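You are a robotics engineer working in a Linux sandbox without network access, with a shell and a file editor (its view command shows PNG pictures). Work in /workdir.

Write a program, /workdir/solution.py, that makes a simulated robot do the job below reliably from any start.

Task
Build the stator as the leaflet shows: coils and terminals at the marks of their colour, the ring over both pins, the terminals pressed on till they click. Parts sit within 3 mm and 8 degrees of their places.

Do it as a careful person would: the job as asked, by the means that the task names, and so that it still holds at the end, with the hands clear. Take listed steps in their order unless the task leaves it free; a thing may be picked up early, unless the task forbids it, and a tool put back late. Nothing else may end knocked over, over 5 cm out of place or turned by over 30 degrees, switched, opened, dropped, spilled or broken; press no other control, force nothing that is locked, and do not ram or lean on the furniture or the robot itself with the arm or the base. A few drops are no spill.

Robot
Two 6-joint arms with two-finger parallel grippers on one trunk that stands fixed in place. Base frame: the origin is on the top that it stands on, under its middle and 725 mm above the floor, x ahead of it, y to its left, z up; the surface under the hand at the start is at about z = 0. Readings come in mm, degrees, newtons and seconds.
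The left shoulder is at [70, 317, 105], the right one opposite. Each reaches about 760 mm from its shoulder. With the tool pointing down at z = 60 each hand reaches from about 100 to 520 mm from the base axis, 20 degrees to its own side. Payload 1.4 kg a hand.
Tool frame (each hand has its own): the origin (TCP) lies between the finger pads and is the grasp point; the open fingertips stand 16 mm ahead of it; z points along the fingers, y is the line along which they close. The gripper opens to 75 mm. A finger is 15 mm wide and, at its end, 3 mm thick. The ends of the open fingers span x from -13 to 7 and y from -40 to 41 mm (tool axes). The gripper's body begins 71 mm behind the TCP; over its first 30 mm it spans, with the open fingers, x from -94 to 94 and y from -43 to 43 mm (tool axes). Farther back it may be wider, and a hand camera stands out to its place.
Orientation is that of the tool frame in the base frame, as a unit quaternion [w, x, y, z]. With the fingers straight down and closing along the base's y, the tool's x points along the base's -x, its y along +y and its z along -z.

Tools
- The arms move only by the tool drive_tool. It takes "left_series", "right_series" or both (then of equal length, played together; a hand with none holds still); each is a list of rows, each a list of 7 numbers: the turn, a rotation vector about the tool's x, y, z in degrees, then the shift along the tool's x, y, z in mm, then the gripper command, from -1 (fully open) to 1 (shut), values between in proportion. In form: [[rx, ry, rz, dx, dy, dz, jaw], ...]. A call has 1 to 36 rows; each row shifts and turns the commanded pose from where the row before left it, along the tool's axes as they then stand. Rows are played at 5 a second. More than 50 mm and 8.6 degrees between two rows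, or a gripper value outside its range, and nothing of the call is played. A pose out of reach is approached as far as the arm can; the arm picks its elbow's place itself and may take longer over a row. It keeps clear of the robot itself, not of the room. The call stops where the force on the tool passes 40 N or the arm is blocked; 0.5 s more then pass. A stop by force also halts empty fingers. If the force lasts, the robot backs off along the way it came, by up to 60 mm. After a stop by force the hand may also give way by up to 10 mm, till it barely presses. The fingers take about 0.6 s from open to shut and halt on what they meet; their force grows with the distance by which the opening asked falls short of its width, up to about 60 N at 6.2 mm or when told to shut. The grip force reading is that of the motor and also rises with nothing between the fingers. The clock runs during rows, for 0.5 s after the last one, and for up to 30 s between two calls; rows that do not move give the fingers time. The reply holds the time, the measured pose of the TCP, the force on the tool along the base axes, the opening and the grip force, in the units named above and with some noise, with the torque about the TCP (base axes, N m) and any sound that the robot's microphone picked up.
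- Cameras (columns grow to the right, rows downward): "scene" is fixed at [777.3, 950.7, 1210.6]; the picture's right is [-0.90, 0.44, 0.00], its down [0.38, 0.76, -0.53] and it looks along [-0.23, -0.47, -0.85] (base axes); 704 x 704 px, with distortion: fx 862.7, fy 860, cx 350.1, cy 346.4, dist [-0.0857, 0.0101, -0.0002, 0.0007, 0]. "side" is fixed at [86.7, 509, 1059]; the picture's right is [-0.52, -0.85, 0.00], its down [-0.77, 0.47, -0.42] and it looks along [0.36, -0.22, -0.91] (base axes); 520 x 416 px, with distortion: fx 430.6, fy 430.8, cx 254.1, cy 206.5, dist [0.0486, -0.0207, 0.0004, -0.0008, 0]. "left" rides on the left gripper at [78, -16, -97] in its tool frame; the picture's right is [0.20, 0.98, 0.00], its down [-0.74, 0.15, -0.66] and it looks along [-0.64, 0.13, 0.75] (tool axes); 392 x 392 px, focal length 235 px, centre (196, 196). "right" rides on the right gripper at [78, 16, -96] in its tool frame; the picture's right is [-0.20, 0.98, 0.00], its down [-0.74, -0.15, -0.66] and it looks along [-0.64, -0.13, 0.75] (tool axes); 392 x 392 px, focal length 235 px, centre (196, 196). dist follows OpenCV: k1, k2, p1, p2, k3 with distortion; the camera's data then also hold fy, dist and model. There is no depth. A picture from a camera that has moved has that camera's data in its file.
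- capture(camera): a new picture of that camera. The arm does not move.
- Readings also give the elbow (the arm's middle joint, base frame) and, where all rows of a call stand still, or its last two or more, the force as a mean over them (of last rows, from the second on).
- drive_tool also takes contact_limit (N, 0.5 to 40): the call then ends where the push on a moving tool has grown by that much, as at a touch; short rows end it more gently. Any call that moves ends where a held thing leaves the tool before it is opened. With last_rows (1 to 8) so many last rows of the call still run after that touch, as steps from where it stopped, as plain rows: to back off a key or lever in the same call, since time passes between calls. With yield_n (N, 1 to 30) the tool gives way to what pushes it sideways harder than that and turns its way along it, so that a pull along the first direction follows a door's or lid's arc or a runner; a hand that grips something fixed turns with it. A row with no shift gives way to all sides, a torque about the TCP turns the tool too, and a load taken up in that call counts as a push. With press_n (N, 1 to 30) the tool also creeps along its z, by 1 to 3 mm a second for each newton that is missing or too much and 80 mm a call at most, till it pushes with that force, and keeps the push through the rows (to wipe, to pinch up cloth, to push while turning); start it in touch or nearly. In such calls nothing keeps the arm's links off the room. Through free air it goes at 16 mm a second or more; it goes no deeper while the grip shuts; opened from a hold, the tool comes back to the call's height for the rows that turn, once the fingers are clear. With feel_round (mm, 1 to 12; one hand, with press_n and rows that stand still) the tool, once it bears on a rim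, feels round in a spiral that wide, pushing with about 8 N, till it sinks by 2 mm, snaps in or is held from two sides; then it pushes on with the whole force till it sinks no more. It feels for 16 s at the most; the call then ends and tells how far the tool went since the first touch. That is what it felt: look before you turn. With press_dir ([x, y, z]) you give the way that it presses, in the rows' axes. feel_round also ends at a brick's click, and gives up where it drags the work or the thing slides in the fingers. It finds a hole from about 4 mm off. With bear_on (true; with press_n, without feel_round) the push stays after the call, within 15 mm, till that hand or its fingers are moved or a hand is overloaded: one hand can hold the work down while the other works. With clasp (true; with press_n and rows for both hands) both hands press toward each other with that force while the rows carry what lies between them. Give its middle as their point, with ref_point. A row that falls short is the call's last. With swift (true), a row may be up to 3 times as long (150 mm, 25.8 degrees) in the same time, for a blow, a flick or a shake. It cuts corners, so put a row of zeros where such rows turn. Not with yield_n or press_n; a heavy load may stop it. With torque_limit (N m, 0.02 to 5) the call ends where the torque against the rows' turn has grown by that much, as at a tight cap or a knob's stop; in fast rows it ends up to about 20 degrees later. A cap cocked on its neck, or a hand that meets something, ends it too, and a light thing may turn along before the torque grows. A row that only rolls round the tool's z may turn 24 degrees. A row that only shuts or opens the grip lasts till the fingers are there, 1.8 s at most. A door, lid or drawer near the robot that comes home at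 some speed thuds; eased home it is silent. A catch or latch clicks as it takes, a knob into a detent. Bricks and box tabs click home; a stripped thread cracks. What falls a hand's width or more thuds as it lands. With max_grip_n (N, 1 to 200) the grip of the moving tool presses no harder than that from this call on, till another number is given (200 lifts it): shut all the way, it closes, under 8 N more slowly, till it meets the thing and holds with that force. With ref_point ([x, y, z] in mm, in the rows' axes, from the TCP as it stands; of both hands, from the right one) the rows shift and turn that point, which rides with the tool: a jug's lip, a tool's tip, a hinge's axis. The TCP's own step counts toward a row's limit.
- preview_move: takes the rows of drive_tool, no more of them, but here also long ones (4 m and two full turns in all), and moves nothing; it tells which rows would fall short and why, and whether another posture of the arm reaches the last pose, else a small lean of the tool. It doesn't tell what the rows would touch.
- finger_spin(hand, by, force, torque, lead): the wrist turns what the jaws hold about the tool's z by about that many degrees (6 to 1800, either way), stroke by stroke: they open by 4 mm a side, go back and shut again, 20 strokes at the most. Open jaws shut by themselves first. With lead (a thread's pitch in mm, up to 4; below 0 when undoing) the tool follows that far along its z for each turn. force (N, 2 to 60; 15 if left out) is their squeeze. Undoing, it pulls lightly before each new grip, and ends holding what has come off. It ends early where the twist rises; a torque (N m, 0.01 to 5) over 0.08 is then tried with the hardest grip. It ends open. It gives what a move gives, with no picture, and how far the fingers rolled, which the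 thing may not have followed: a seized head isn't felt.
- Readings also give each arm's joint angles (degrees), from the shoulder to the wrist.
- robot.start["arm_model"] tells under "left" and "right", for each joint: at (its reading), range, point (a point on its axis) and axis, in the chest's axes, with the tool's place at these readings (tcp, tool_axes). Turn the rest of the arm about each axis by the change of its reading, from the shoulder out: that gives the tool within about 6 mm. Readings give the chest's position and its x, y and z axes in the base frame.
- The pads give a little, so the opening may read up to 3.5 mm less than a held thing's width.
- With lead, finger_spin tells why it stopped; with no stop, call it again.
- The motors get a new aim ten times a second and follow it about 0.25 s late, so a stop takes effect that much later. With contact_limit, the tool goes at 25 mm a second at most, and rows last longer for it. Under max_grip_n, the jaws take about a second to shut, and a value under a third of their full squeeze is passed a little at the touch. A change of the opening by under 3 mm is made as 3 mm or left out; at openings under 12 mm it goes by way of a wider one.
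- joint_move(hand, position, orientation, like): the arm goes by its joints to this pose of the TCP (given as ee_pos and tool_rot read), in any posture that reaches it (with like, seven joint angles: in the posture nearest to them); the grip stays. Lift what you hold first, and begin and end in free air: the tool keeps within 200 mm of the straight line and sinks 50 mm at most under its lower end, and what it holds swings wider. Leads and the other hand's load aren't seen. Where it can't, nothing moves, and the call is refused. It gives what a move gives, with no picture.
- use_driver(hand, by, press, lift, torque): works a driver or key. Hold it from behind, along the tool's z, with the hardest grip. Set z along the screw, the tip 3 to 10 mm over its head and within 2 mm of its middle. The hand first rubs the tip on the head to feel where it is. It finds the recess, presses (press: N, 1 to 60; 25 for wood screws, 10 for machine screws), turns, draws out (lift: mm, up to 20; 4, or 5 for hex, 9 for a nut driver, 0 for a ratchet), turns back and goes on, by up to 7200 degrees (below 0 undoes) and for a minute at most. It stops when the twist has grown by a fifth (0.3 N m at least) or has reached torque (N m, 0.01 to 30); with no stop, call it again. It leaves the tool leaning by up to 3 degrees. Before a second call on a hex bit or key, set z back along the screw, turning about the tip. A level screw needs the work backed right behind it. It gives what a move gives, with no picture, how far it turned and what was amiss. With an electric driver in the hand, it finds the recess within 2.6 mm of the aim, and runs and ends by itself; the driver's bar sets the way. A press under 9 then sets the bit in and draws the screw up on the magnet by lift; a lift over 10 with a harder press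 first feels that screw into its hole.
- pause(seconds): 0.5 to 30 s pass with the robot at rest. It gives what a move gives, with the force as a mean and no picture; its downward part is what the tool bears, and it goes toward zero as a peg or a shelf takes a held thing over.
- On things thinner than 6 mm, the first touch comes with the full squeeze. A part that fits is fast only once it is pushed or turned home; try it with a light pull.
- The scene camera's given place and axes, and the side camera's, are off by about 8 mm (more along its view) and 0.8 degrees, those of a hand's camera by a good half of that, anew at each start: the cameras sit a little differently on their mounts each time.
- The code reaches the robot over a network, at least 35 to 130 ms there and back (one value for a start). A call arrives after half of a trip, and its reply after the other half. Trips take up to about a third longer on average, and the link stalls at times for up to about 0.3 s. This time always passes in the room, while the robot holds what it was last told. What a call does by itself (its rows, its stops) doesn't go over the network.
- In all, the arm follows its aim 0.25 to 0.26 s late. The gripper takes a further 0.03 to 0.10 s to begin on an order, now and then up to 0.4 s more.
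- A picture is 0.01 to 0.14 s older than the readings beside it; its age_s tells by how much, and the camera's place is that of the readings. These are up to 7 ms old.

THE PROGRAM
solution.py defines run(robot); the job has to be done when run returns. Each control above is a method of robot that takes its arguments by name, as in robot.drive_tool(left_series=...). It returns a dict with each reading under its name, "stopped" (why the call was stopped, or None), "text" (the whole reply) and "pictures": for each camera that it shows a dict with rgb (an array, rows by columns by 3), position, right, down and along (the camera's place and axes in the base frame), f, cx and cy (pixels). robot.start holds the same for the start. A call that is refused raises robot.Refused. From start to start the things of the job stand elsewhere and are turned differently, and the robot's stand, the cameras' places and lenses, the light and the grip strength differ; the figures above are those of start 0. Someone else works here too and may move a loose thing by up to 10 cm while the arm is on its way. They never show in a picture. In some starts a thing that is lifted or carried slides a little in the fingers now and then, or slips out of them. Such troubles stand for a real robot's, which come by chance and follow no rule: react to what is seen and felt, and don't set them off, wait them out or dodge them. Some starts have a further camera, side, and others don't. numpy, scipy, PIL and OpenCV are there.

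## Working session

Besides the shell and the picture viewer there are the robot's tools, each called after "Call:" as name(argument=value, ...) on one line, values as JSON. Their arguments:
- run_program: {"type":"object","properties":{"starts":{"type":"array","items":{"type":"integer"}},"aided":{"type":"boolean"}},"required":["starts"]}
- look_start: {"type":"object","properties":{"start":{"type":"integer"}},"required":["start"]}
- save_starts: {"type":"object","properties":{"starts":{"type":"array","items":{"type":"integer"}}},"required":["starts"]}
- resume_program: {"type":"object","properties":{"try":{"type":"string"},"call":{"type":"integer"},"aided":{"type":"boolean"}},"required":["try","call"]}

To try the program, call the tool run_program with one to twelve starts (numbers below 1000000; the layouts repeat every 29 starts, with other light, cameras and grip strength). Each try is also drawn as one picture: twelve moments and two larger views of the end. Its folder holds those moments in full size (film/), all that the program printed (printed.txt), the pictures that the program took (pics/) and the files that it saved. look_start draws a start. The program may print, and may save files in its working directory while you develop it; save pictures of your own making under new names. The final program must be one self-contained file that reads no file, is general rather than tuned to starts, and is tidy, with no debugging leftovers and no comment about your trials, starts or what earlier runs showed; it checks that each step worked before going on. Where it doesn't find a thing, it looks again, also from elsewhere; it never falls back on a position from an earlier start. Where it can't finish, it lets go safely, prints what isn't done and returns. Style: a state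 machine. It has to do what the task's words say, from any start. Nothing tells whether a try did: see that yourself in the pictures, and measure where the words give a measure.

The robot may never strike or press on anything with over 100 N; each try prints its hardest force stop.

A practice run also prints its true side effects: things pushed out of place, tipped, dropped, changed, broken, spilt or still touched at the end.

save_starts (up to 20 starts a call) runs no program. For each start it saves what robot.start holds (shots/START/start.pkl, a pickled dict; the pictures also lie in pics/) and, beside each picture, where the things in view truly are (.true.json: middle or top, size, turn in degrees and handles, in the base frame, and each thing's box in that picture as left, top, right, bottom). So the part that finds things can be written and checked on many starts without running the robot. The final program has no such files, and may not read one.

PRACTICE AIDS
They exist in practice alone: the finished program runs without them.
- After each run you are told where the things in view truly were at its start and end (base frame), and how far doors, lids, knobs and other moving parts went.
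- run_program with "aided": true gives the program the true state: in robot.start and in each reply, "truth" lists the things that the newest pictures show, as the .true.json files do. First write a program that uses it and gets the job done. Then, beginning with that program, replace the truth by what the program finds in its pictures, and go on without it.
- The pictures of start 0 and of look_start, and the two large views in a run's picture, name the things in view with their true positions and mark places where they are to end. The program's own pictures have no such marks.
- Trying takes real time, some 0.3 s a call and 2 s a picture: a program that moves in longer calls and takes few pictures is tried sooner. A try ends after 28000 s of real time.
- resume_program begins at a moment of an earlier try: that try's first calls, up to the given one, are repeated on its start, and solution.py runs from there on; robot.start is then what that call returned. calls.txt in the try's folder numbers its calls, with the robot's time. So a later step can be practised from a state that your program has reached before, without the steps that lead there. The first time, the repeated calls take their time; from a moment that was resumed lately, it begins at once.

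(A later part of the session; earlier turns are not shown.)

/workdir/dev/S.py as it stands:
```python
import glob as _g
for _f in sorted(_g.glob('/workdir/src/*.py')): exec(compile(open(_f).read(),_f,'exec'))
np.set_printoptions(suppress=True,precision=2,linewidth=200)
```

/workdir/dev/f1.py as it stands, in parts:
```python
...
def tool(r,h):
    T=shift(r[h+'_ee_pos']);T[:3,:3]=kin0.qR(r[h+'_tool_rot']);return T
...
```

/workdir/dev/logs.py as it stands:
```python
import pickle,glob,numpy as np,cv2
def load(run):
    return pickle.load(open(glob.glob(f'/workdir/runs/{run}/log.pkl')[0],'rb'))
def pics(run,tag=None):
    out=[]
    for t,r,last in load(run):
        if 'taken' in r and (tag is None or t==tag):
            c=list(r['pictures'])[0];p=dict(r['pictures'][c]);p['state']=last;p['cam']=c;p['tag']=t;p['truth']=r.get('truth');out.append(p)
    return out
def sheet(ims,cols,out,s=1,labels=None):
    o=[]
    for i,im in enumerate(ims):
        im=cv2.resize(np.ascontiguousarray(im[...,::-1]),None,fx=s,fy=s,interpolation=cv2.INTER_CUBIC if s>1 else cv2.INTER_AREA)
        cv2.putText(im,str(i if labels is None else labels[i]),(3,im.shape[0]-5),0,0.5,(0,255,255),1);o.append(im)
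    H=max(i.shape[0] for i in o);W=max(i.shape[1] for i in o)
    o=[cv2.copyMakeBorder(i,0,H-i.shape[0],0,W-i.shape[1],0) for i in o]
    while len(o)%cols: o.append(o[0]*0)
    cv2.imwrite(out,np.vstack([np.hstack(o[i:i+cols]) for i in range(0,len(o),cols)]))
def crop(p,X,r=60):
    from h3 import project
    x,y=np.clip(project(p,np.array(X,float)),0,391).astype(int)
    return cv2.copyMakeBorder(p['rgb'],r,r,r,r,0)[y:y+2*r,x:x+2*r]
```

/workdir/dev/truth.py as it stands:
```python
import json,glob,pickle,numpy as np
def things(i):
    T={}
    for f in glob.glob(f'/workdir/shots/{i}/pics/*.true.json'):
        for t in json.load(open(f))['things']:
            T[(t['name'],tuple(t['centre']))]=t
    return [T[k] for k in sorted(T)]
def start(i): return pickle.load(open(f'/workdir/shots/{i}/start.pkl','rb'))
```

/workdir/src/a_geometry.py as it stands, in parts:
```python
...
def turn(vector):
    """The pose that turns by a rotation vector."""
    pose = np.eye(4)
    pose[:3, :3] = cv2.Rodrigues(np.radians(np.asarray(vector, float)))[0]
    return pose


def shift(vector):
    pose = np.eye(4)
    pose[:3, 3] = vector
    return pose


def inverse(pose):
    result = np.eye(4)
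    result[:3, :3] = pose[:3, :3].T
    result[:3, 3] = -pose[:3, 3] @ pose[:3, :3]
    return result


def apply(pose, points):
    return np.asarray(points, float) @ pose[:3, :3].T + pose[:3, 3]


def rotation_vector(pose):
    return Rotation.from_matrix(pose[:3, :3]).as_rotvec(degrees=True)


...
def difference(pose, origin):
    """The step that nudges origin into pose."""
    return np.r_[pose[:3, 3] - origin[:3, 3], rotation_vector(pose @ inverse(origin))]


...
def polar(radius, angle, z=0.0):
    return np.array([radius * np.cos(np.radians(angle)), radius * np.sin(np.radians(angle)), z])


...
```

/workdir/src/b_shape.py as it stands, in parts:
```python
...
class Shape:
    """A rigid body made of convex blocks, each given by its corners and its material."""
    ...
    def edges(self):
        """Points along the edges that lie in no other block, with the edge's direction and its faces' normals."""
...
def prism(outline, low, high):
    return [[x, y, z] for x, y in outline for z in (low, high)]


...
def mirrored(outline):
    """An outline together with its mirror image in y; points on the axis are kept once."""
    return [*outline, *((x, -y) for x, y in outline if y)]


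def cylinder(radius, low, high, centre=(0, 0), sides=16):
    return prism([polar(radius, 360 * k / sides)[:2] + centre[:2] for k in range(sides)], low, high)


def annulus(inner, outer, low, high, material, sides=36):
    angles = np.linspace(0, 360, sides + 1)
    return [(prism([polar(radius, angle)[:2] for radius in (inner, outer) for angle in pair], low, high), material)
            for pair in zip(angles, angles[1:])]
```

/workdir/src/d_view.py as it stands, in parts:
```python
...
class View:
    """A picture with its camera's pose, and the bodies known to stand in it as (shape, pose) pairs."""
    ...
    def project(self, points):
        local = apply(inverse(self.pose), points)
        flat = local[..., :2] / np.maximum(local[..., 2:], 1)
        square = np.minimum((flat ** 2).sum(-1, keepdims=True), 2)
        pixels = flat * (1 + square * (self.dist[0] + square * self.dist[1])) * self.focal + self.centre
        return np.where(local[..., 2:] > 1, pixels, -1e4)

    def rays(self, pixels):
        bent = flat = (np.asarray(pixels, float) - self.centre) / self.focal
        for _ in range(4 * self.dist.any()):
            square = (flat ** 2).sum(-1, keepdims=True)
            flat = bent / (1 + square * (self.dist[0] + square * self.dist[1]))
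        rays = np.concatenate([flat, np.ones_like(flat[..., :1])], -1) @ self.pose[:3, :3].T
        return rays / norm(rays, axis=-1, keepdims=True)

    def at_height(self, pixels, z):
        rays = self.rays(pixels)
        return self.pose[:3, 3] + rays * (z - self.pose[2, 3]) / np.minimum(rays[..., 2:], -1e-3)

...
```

```bash
cd /workdir; cat > src/c_models.py <<'E'
# ---------------------------------------------------------------------------------------------- the parts

FLOOR, RIM, COIL_TOP, PIN_TOP, RING_TOP, POST_TOP = 18.0, 57.0, 69.0, 83.0, 80.7, 95.0
PINS = (-15, -135)
POSTS = {RED: 50, YELLOW: 90, BLUE: 130}


def slot_colour(slot):
    return slot // 2 % 3


def turned_blocks(angle, blocks):
    return [(apply(turn(angle * Z), corners), material) for corners, material in blocks]


@lru_cache(None)
def housing_shape():
    """Its origin is on the table under its middle; x points to the first red mark."""
    def wall(outline):
        return prism(outline(0), FLOOR, RIM - 0.9) + [[x, y, RIM] for x, y in outline(0.9)], GREY

    def flank(side):
        return wall(lambda cut: [(65.5 + 0.7 * cut, side * (3.9 + cut)), (70.4 + cut, side * (6.4 + 1.3 * cut)), (77.05, side * 8.2),
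                                 polar(77.5, side * 15)[:2], polar(65.8 + cut, side * 15)[:2]])

    back = wall(lambda cut: mirrored([(70.4 + cut, 6.4 + 1.3 * cut), (77.05, 8.2), (77.5, 0)]))
    blocks = annulus(30.3, 72, 8, FLOOR, GREY, 24)
    for slot in range(12):
        mark = box(71.9, 76.9, -7.95, 7.95, RIM - 1, RIM + 0.3), slot_colour(slot)
        blocks += turned_blocks(30 * slot, [flank(1), flank(-1), back, mark])
    return Shape(blocks, 2.5)


@lru_cache(None)
def pins_shape():
    return Shape([(cylinder(2.4, RIM, PIN_TOP - 2, polar(71.5, angle), 8) + cylinder(1.4, RIM, PIN_TOP, polar(71.5, angle), 8), GREY)
                  for angle in PINS])


@lru_cache(None)
def coil_shape(colour):
    """x points to the dovetail and z to the end with the rib."""
    winding = [[x, y * (half - cut), z * height] for x, half in ((-12.5, 8), (2.1, 12)) for cut, height in ((0, 17), (5, 22.5))
               for y in (-1, 1) for z in (-1, 1)]
    return Shape([(box(-14.5, -12.5, -9.65, 9.65, -25.5, 25.5), colour), (box(2.1, 4.1, -14.4, 14.4, -25.5, 25.5), colour),
                  (box(-12.5, 2.1, -2.75, 2.75, 22.5, 25.5), colour), (winding, COPPER),
                  (box(-17.5, -14.5, -8.9, 8.9, -16, 13.2), GREY),
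                  (prism(mirrored([(4.1, 14.7), (10.4, 16.3), (12.5, 3.2)]), -16, 13.2), GREY),
                  (prism(mirrored([(12.5, 3.2), (17.5, 5.6)]), -16, 13.2), GREY)])


@lru_cache(None)
def ring_shape():
    """Its origin is in the middle of its underside, and its axes are the housing's when it is in place."""
    outside = [polar(7, angle)[:2] + [71.5, 0] for angle in range(-90, 91, 30)] + [(58, y) for y in np.linspace(9.4, -9.4, 5)]
    hole = [polar(3.2, angle)[:2] + [71.5, 0] for angle in range(-90, 270, 30)]
    ear = [(prism([outside[k - 1], outside[k], hole[k - 1], hole[k]], 0, 5.7), GREY) for k in range(12)]
    top = RING_TOP - COIL_TOP
    blocks = annulus(40.1, 62, 0, top, GREY, 48) + [block for angle in PINS for block in turned_blocks(angle, ear)]
    for colour, angle in POSTS.items():
        blocks += [(cylinder(9.25, top - 1, top + 0.4, polar(51, angle)), colour),
                   (cylinder(2.5, top, POST_TOP - COIL_TOP, polar(51, angle), 8), BRASS)]
    return Shape(blocks, 2.0)


@lru_cache(None)
def terminal_shape(colour):
    """z points from the socket to the brass tip."""
    return Shape([(cylinder(7.6, -14, 7.9, sides=20), colour), (cylinder(2.2, 7.9, 14, sides=8), BRASS)], 1.2)


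@lru_cache(200)
def finger_shape(width):
    """Both fingers in the tool frame. A level gives z, the front and back x, and the inner and outer y."""
    levels = [(16, 6.5, -5.35, 0, 2.94), (-10, 6.6, -28.4, 0.74, 7.47), (-25, 6.8, -40.5, 1.77, 13.4), (-45, 6.3, -65, 3.2, 22.4)]
    blocks = []
    for side in (-1, 1):
        cuts = [[[x, side * (width / 2 + y), level[0]] for x in level[1:3] for y in level[3:]] for level in levels]
        blocks += [(lower + upper, DARK) for lower, upper in zip(cuts, cuts[1:])]
    return Shape(blocks)
E
cat > src/e_kinematics.py <<'E'
# ---------------------------------------------------------------------------------------------- kinematics

LOWEST = np.array([-148, -88, 2, -88, -88, -118.0])
HIGHEST = np.array([148, 118, 175, 88, 88, 118.0])
JOINT_AXES = (2, 1, 1, 1, 0, 2)
JOINT_ZEROS = (0, 0, 90, 90, 0, 0)
LINKS = ([20, 0, 0], [0, 0, 264], [245, 0, 60], [0, 0, -74], [0, 0, 0])
FLIP = np.diag([-1.0, 1, -1, 1])
TOOL = FLIP @ shift([44, 0, 166.3])
MASSES = ((1, 1.5, [0, 0, 132]), (2, 1.0, [122, 0, 30]), (3, 0.45, [0, 0, -37]), (4, 0.4, [0, 0, 0]), (5, 0.7, [-5, 0, -70]))


def spin(axis, angles):
    """Turns about one coordinate axis, for any array of angles."""
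    angles = np.radians(angles)
    poses = np.tile(np.eye(4), (*np.shape(angles), 1, 1))
    a, b = (axis + 1) % 3, (axis + 2) % 3
    poses[..., a, a] = poses[..., b, b] = np.cos(angles)
    poses[..., b, a], poses[..., a, b] = np.sin(angles), -np.sin(angles)
    return poses


def link_poses(base, joints):
    poses = [np.eye(4)]
    for k, offset in enumerate((base, *LINKS)):
        poses.append(poses[-1] @ shift(offset) @ spin(JOINT_AXES[k], joints[..., k] - JOINT_ZEROS[k]))
    return poses[1:]


def tool_pose(base, joints):
    return link_poses(base, joints)[-1] @ TOOL


def solve_joints(base, poses):
    """The joint angles that give tool poses, not a number where the arm is too short."""
    wrist = shift(-base) @ poses @ inverse(TOOL)
    swing = np.degrees(np.arctan2(wrist[..., 1, 3], wrist[..., 0, 3]))
    wrist = spin(2, -swing) @ wrist
    pitch = np.arctan2(wrist[..., 0, 2], wrist[..., 2, 2])
    x = wrist[..., 0, 3] - LINKS[3][2] * np.sin(pitch) - LINKS[0][0]
    z = wrist[..., 2, 3] - LINKS[3][2] * np.cos(pitch)
    upper, fore = norm(LINKS[1]), norm(LINKS[2])
    cosine = (x ** 2 + z ** 2 - upper ** 2 - fore ** 2) / (2 * upper * fore)
    bend = np.arccos(np.where(abs(cosine) <= 1, cosine, np.nan))
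    shoulder = np.arctan2(x, z) - np.arctan2(fore * np.sin(bend), upper + fore * cosine)
    elbow = bend + np.arctan2(LINKS[2][2], LINKS[2][0])
    rest = [shoulder, elbow, pitch + np.pi - shoulder - elbow, np.arcsin(np.clip(-wrist[..., 1, 2], -1, 1)),
            np.arctan2(wrist[..., 1, 0], wrist[..., 1, 1])]
    return np.stack([swing, *np.degrees(rest)], -1)


def slack(joints):
    """How many degrees the joints stay from their nearest limit; the elbow's is the straight arm."""
    room = np.minimum(joints - LOWEST, HIGHEST - joints)
    room[..., 2] = np.minimum(room[..., 2], joints[..., 2] - 18)
    return np.nan_to_num(room.min(-1), nan=-99)


def gravity_torques(base, joints):
    links = link_poses(base, joints)
    torques = np.zeros(np.shape(joints))
    for link, mass, middle in MASSES:
        place = (links[link] @ [*middle, 1])[..., :3]
        for k in range(1, link + 1):
            lever = np.cross(links[k][..., :3, JOINT_AXES[k]], place - links[k][..., :3, 3])
            torques[..., k] -= 0.00981 * mass * lever[..., 2]
    return torques
E
cat > src/f_arm.py <<'E'
# ---------------------------------------------------------------------------------------------- the arm


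class Arm:
    """One arm, driven through joint angles as its motors read them."""

    def __init__(self, robot, side):
        self.robot, self.side = robot, side
        self.base = np.array([60, 300.0 if side == "left" else -300.0, 105])
        self.reply = robot.start
        self.aim = self.joints
        self.jaw = -1.0

    def read(self, name):
        return np.array(self.reply[f"{self.side}_{name}"], float)

    @property
    def joints(self):
        pose = shift(self.read("ee_pos"))
        pose[:3, :3] = Rotation.from_quat(np.roll(self.read("tool_rot"), -1)).as_matrix()
        return solve_joints(self.base, pose)

    @property
    def width(self):
        return float(self.read("width"))

    def drive(self, path, mm=40, **options):
        """Plays a path of joint angles, in rows of at most mm. Returns why it stopped early, or None."""
        aims = [self.aim]
        for goal in path:
            line = tool_pose(self.base, np.linspace(aims[-1], goal, 9))
            steps = np.array([difference(b, a) for a, b in zip(line, line[1:])])
            count = int(8 * max(norm(steps[:, :3], axis=1).max() / mm, norm(steps[:, 3:], axis=1).max() / 8.2)) + 1
            aims += list(np.linspace(aims[-1], goal, count + 1)[1:])
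        poses = tool_pose(self.base, np.array(aims))
        moves = [inverse(a) @ b for a, b in zip(poses, poses[1:])]
        rows = [[*rotation_vector(move).tolist(), *move[:3, 3].tolist(), self.jaw] for move in moves]
        for first in range(0, len(rows), 36):
            self.reply = self.robot.drive_tool(**{f"{self.side}_series": rows[first:first + 36]}, **options)
            if self.reply["stopped"]:
                self.aim = self.joints
                return self.reply["stopped"]
        self.aim = aims[-1]
        return None
E
cat > dev/rec.py <<'E'
import pickle,time,traceback,sys
class Rec:
    """records every call"""
    def __init__(s,robot): s._r=robot;s.start=robot.start;s.Refused=robot.Refused;s.log=[('start',{},robot.start)]
    def __getattr__(s,n):
        f=getattr(s._r,n)
        def g(**kw):
            r=f(**kw);s.log.append((n,kw,r));return r
        return g
    def save(s): pickle.dump(s.log,open('rec.pkl','wb'))
def extra(r): return [l for l in r['text'].split('\n') if not l.startswith(('time_s','left_','right_','chest')) and 'joints allow' not in l]
E
cat > solution.py <<'E'
import sys;sys.path.insert(0,'/workdir/dev')
from S import *
import pickle
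def run(robot):
  try:
    a=Arm(robot,'right');out=[]
    q0=solve_joints(a.base,shift([300,-300,130])@FLIP);a.drive([q0]*5)
    def step(dqs,tag,hold=0):
        a.drive([q0+dq for dq in dqs+dqs[-1:]*hold]);out.append((tag,dqs[-1]*np.ones(6),a.joints-q0,a.read('ft_force')))
    for x in list(np.arange(.1,1.05,.1))+list(np.arange(.9,-.45,-.1)): step([x],'stair')
    for t in (1,8):
        a.reply=robot.pause(seconds=t);out.append(('pause',-.4*np.ones(6),a.joints-q0,a.read('ft_force')))
    for amp,n,per in ((1,12,1),(.7,16,1),(.6,24,2),(1.2,30,1)):
        for s in (1,-1):
            step([3*s],'away');step([amp*(1-k/n)*(-1)**(k//per) for k in range(n+1)],'dither%s,%s,%s'%(amp,n,per))
    for n in (1,3,8):
        for s in (1,-1):
            step([3*s],'away',2);step([3*s*(1-k/n) for k in range(1,n+1)],'ramp%d'%n);step([0],'hold',2)
  finally: pickle.dump(out,open('fine.pkl','wb'))
E
cd dev; python3 - <<'E'
from S import *
import truth,kin0
e=[]
for i in range(29):
    class R: start=truth.start(i)
    for h in('left','right'):
        a=Arm(R,h);e.append(a.joints-kin0.joints(R.start,h))
print(np.abs(e).max(0),np.mean(e,0));q=np.array([10,20,70,60,30,40.]);print(solve_joints(a.base,tool_pose(a.base,q)),gravity_torques(a.base,q));import j1;print(j1.torques(q,'right'))
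E
```

```text
[0.1  0.13 0.2  0.16 0.16 0.14] [ 0.02 -0.01 -0.   -0.01 -0.02 -0.  ]
[10. 20. 70. 60. 30. 40.] [ 0.    8.52  5.59  0.67 -0.19  0.  ]
[ 0.    8.52  5.6   0.67 -0.19  0.  ]
```

Call:
run_program(starts=[3], aided=true)

```text
start 3: the program ran to its end; ended at 104 s after 61 calls; force stops 0; side effects: none; picture: runs/011_start3/film.png
truly, at the start (base frame, mm): red coil middle [281.0, -66.0, 31.0], turned -88.0 degrees; red coil middle [386.0, -473.0, 31.0], turned -76.0 degrees; yellow coil middle [283.0, -136.0, 31.0], turned -88.0 degrees; yellow coil middle [290.0, -498.0, 31.0], turned -76.0 degrees; blue coil middle [231.0, -67.0, 31.0], turned -88.0 degrees; blue coil middle [404.0, -541.0, 31.0], turned -76.0 degrees; red coil middle [151.0, -456.0, 26.0], turned -168.0 degrees; red coil middle [233.0, -137.0, 31.0], turned -88.0 degrees; yellow coil middle [355.0, -554.0, 31.0], turned -76.0 degrees; yellow coil middle [427.0, -44.0, 26.0], turned 89.0 degrees; blue coil middle [338.0, -486.0, 31.0], turned -76.0 degrees; blue coil middle [426.0, -151.0, 26.0], turned 1.0 degrees; connection ring middle [363.0, 209.0, 13.0], turned -81.0 degrees; red terminal middle [63.0, -544.0, 8.0], turned -1.0 degrees; yellow terminal middle [339.0, -717.0, 8.0], turned 30.0 degrees; blue terminal middle [403.0, -659.0, 8.0], turned 11.0 degrees
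truly, at the end (base frame, mm): red coil middle [281.0, -66.0, 31.0], turned -88.0 degrees; red coil middle [386.0, -473.0, 31.0], turned -76.0 degrees; yellow coil middle [283.0, -136.0, 31.0], turned -88.0 degrees; yellow coil middle [290.0, -498.0, 31.0], turned -76.0 degrees; blue coil middle [231.0, -67.0, 31.0], turned -88.0 degrees; blue coil middle [404.0, -541.0, 31.0], turned -76.0 degrees; red coil middle [151.0, -456.0, 26.0], turned -168.0 degrees; red coil middle [233.0, -137.0, 31.0], turned -88.0 degrees; yellow coil middle [355.0, -554.0, 31.0], turned -76.0 degrees; yellow coil middle [427.0, -44.0, 26.0], turned 89.0 degrees; blue coil middle [338.0, -486.0, 31.0], turned -76.0 degrees; blue coil middle [426.0, -151.0, 26.0], turned 1.0 degrees; connection ring middle [363.0, 209.0, 13.0], turned -81.0 degrees; red terminal middle [63.0, -544.0, 8.0], turned -1.0 degrees; yellow terminal middle [339.0, -717.0, 8.0], turned 30.0 degrees; blue terminal middle [403.0, -659.0, 8.0], turned 11.0 degrees
```

```bash
cd /workdir; python3 - <<'E'
import pickle,glob,numpy as np
np.set_printoptions(suppress=True,precision=2,linewidth=200,floatmode='fixed',sign=' ')
for t,c,m,f in pickle.load(open(sorted(glob.glob('runs/*/fine.pkl'))[-1],'rb')):
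    if t!='away': print('%-14s %5.2f'%(t,c[0]),m,f.round(0).astype(int))
E
```

```text
stair           0.10 [ 0.41  0.06  0.03  0.14  0.23 -0.29] [ 0  0  0]
stair           0.20 [ 0.48  0.12  0.03  0.20  0.12 -0.36] [-1 -1  0]
stair           0.30 [ 0.41  0.11  0.17  0.18  0.34  0.16] [ 2  0  1]
stair           0.40 [ 0.39  0.20  0.12  0.25  0.34  0.18] [ 0  0  1]
stair           0.50 [ 0.44  0.20  0.59  0.24  0.46  0.59] [ 2  0  2]
stair           0.60 [ 0.65  0.26  0.57  0.43  0.46  0.39] [ 1  0  1]
stair           0.70 [ 0.59  0.47  0.58  0.44  0.57  0.79] [ 0 -1  0]
stair           0.80 [ 0.58  0.83  0.73  0.85  0.57  0.81] [-2  0 -1]
stair           0.90 [ 0.69  0.81  0.91  0.80  0.80  0.93] [-2  0 -2]
stair           1.00 [ 0.83  0.78  1.22  0.86  0.91  1.03] [-2  0 -1]
stair           0.90 [ 0.83  0.83  1.20  0.84  0.80  0.90] [ 0 -1  0]
stair           0.80 [ 0.71  0.81  1.13  0.82  0.79  1.03] [-1  0 -1]
stair           0.70 [ 0.51  0.89  0.85  0.89  0.79  0.88] [-2  0 -2]
stair           0.60 [ 0.61  0.85  0.66  0.89  0.68  0.77] [-1  1 -2]
stair           0.50 [ 0.65  0.84  0.47  0.87  0.46  0.51] [-1 -1  0]
stair           0.40 [ 0.62  0.53  0.52  0.56  0.46  0.53] [ 0  0 -1]
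stair           0.30 [ 0.55  0.58  0.28  0.51  0.35  0.25] [-2  1 -1]
stair           0.20 [ 0.48  0.58  0.28  0.51  0.35  0.10] [ 0  0  0]
stair           0.10 [ 0.25  0.42  0.13  0.36  0.34  0.21] [-1  0 -1]
stair           0.00 [ 0.20  0.36  0.13  0.31  0.34  0.15] [ 0  0  1]
stair          -0.10 [ 0.14  0.09  0.19  0.18  0.34 -0.02] [-1  1 -1]
stair          -0.20 [-0.04  0.07 -0.25  0.19 -0.23 -0.42] [ 0  1 -2]
stair          -0.30 [-0.05  0.10 -0.48  0.16 -0.34 -0.29] [-1  0  1]
stair          -0.40 [-0.11 -0.18 -0.38 -0.24 -0.35 -0.46] [ 0  0  0]
pause          -0.40 [-0.11 -0.18 -0.40 -0.22 -0.35 -0.46] [ 0  1  0]
pause          -0.40 [-0.13 -0.14 -0.47 -0.20 -0.35 -0.44] [ 0  1 -1]
dither1,12,1    0.00 [-0.05 -0.10 -0.03  0.01 -0.11  0.05] [ 1  0  0]
dither1,12,1    0.00 [-0.17  0.10  0.00  0.01  0.11  0.17] [ 0  0  0]
dither0.7,16,1  0.00 [-0.03  0.17 -0.25  0.08  0.11  0.14] [ 0  0  0]
dither0.7,16,1  0.00 [-0.04 -0.08 -0.12  0.08 -0.11  0.15] [-1  1  0]
dither0.6,24,2  0.00 [ 0.09  0.17 -0.27  0.33 -0.11 -0.09] [-1  0  0]
dither0.6,24,2  0.00 [ 0.19  0.25 -0.29  0.27 -0.23 -0.19] [ 1 -1  0]
dither1.2,30,1  0.00 [ 0.06  0.27 -0.32  0.27  0.00  0.06] [ 0  0 -1]
dither1.2,30,1  0.00 [ 0.17  0.38 -0.32  0.16 -0.11 -0.17] [ 0  0 -1]
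ramp1           0.00 [ 0.29  0.66 -0.10  0.35  0.12 -0.18] [-1  1 -2]
hold            0.00 [ 0.25  0.58 -0.08  0.30  0.23 -0.13] [-1  0 -1]
ramp1          -0.00 [-0.33  0.00 -0.74  0.28  0.00 -0.01] [ 2  0  1]
hold            0.00 [-0.31  0.00 -0.72  0.26 -0.11 -0.04] [ 1 -1  0]
ramp3           0.00 [ 0.23  0.47 -0.03  0.36  0.12  0.12] [ 3 -1  0]
hold            0.00 [ 0.22  0.47 -0.03  0.36  0.23  0.12] [ 1  1  0]
ramp3          -0.00 [-0.08  0.04 -0.79  0.40 -0.23 -0.38] [-2  0  0]
hold            0.00 [-0.07 -0.07 -0.60  0.33 -0.34 -0.39] [ 0  0  1]
ramp8           0.00 [ 0.34  0.40  0.15  0.25  0.00  0.01] [ 1  1  0]
hold            0.00 [ 0.34  0.40  0.11  0.29  0.00  0.01] [ 0  0 -1]
ramp8          -0.00 [ 0.05  0.15 -0.35 -0.14 -0.35 -0.39] [-1 -1  0]
hold            0.00 [ 0.03  0.15 -0.35 -0.14 -0.34 -0.37] [ 0 -1  1]
```

```bash
cd /workdir/dev; rm -f ../v/a.png; cat > t.py <<'E'
from viz import *
from logs import *
import f1
L=[r for t,r,c in load('008_start3') if t=='grip' and 'taken' in r]
ims=[]
for r in L[1:]:
    p=r['pictures']['left'];v=View(p);T=f1.tool(r['other'],'right');w=r['other']['right_width']
    im=cv2.resize(np.clip((v.rgb/255)**.6*255,0,255).astype(np.uint8),None,fx=2,fy=2)
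    def wire(c,col):
        u=(v.project(apply(T,c))*2).astype(int);c=np.array(c)
        for i in range(8):
            for j in range(i):
                if (c[i]!=c[j]).sum()==1: cv2.line(im,tuple(u[i]),tuple(u[j]),col,1)
    wire(box(-94,94,-43,43,-101,-71),(255,0,0));wire(box(66,90,4,28,-108,-84),(0,255,255))
    for u in v.project(apply(T,finger_shape(w).edges[:,0])): cv2.circle(im,tuple((u*2).astype(int)),1,(0,255,0),-1)
    ims.append(im[0:480,130:650])
sheet(ims,3,'../v/a.png')
E
python3 t.py
```

```text
(no output)
```

View /workdir/v/a.png

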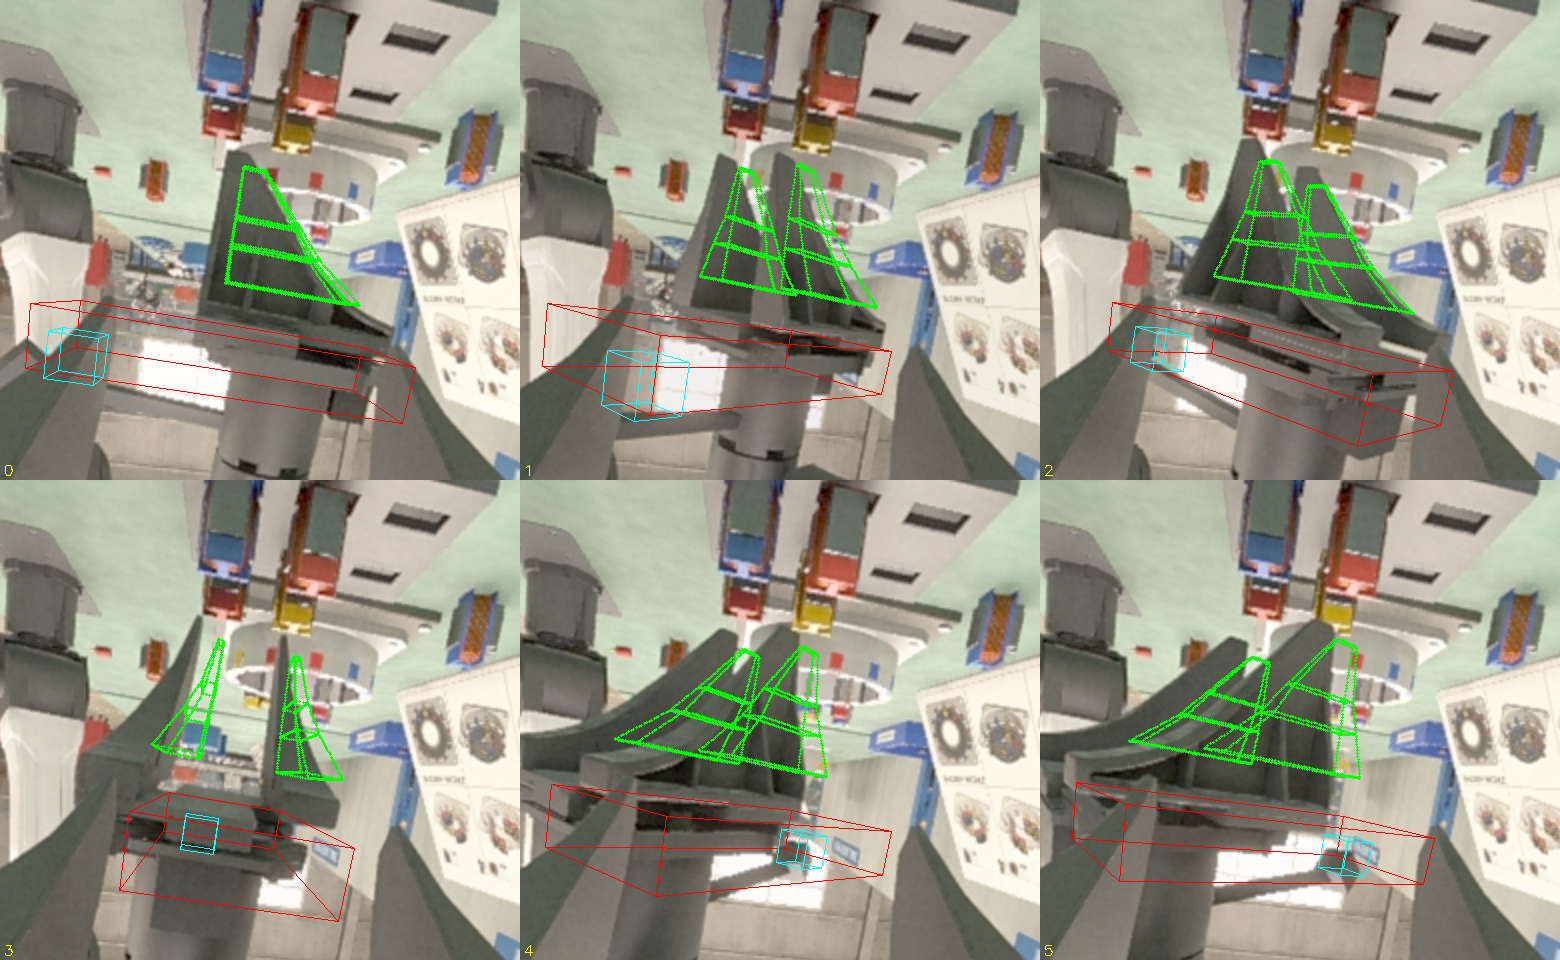

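```bash
cd /workdir/dev; rm -f ../v/a.png; cat > t.py <<'E'
from viz import *
from logs import *
import truth
ims=[]
for i in (0,3,5):
    s=truth.start(i);ims+=[s['pictures']['scene']['rgb'],cv2.resize(s['pictures']['side']['rgb'],None,fx=704/520,fy=704/520)]
sheet(ims[::2]+ims[1::2],3,'../v/a.png',.75)
print([i for i in range(29) if 'side' not in truth.start(i)['pictures']])
E
python3 t.py
```

```text
[]
```

View /workdir/v/a.png

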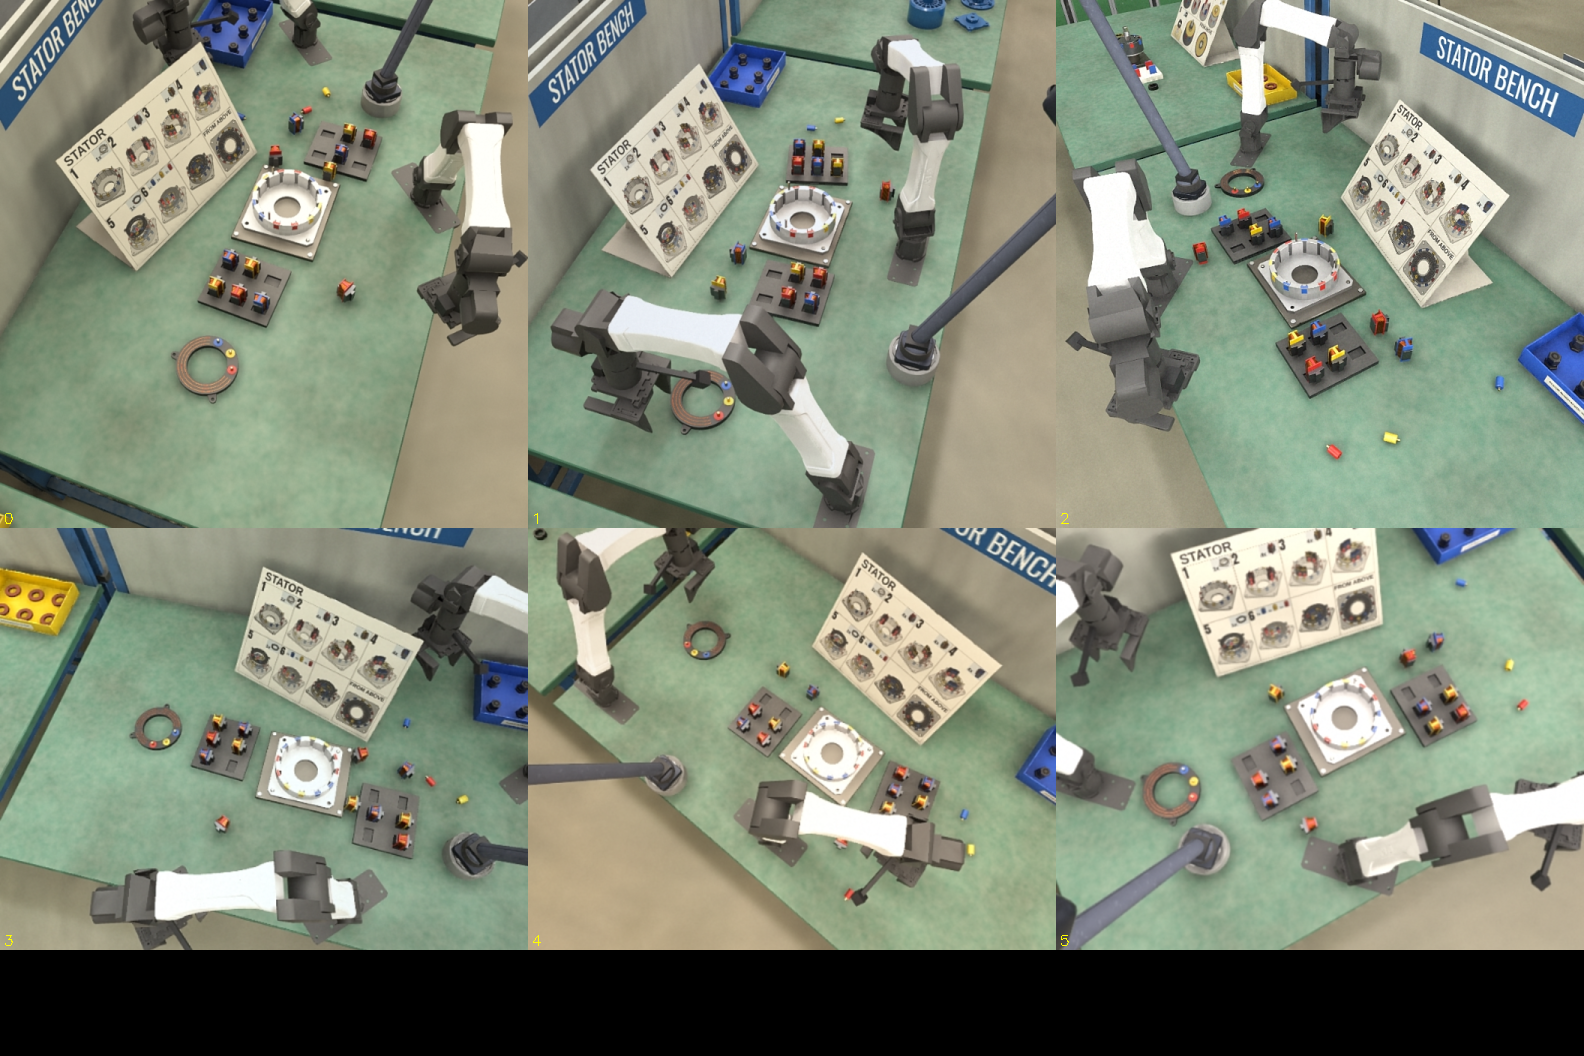

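```bash
cd /workdir/dev; df -h /workdir | tail -1; cat > t.py <<'E'
from viz import *
import truth,pickle
H=pickle.load(open('H.pkl','rb'))
C={0:([(56,160),(202,42),(136,271),(256,164),(77,227)],[(262,567),(421,633),(234,672),(370,742)],0),3:([(590,174),(700,64),(672,276),(759,165),(603,252)],[(863,552),(1002,665),(813,646),(921,743)],528),5:([(1397,101),(1509,196),(1341,197),(1424,306),(1492,280)],[(1171,552),None,(1218,676),(1383,624)],1056)}
for i,(a,b,ox) in C.items():
    s=truth.start(i);v,w=View(s['pictures']['scene']),View(s['pictures']['side']);Hi=inverse(shift([*H[i][1:3],0])@turn(H[i][3]*Z))
    ua=(np.array(a)-[ox,0])/.75;bl,br,back=v.at_height(ua[2:],0)
    e=(br-bl)/norm(br-bl);out=[]
    for u,f in ((ua[0],bl),(ua[1],br)):
        r=v.rays(u);o=v.pose[:3,3];out.append(o+r*((f-o)@e)/(r@e))
    print(i,apply(Hi,[bl,br,back,*out]).round(0).tolist())
    for k in (0,1):
        if b[k] is None: continue
        r=[v.rays(ua[k]),w.rays((np.array(b[k])-[ox,528])/1.0154)];o=[v.pose[:3,3],w.pose[:3,3]]
        A=[np.eye(3)-np.outer(x,x) for x in r];print('  ',apply(Hi,np.linalg.solve(sum(A),A[0]@o[0]+A[1]@o[1])).round())
E
python3 t.py
```

```text
/dev/vda        252G  1.9G   80G   3% /
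0 [[256.0, -263.0, 0.0], [-114.0, -113.0, 0.0], [192.0, -441.0, 0.0], [191.0, -424.0, 240.0], [-171.0, -253.0, 289.0]]
   [ 225. -388.  286.]
   [-145. -243.  316.]
3 [[236.0, -229.0, 0.0], [-176.0, -172.0, 0.0], [220.0, -412.0, 0.0], [214.0, -386.0, 242.0], [-196.0, -319.0, 261.0]]
   [ 225. -383.  259.]
   [-190. -320.  269.]
5 [[214.0, -242.0, 0.0], [-202.0, -185.0, 0.0], [-225.0, -370.0, 0.0], [195.0, -385.0, 255.0], [-222.0, -330.0, 258.0]]
   [ 200. -398.  256.]
```

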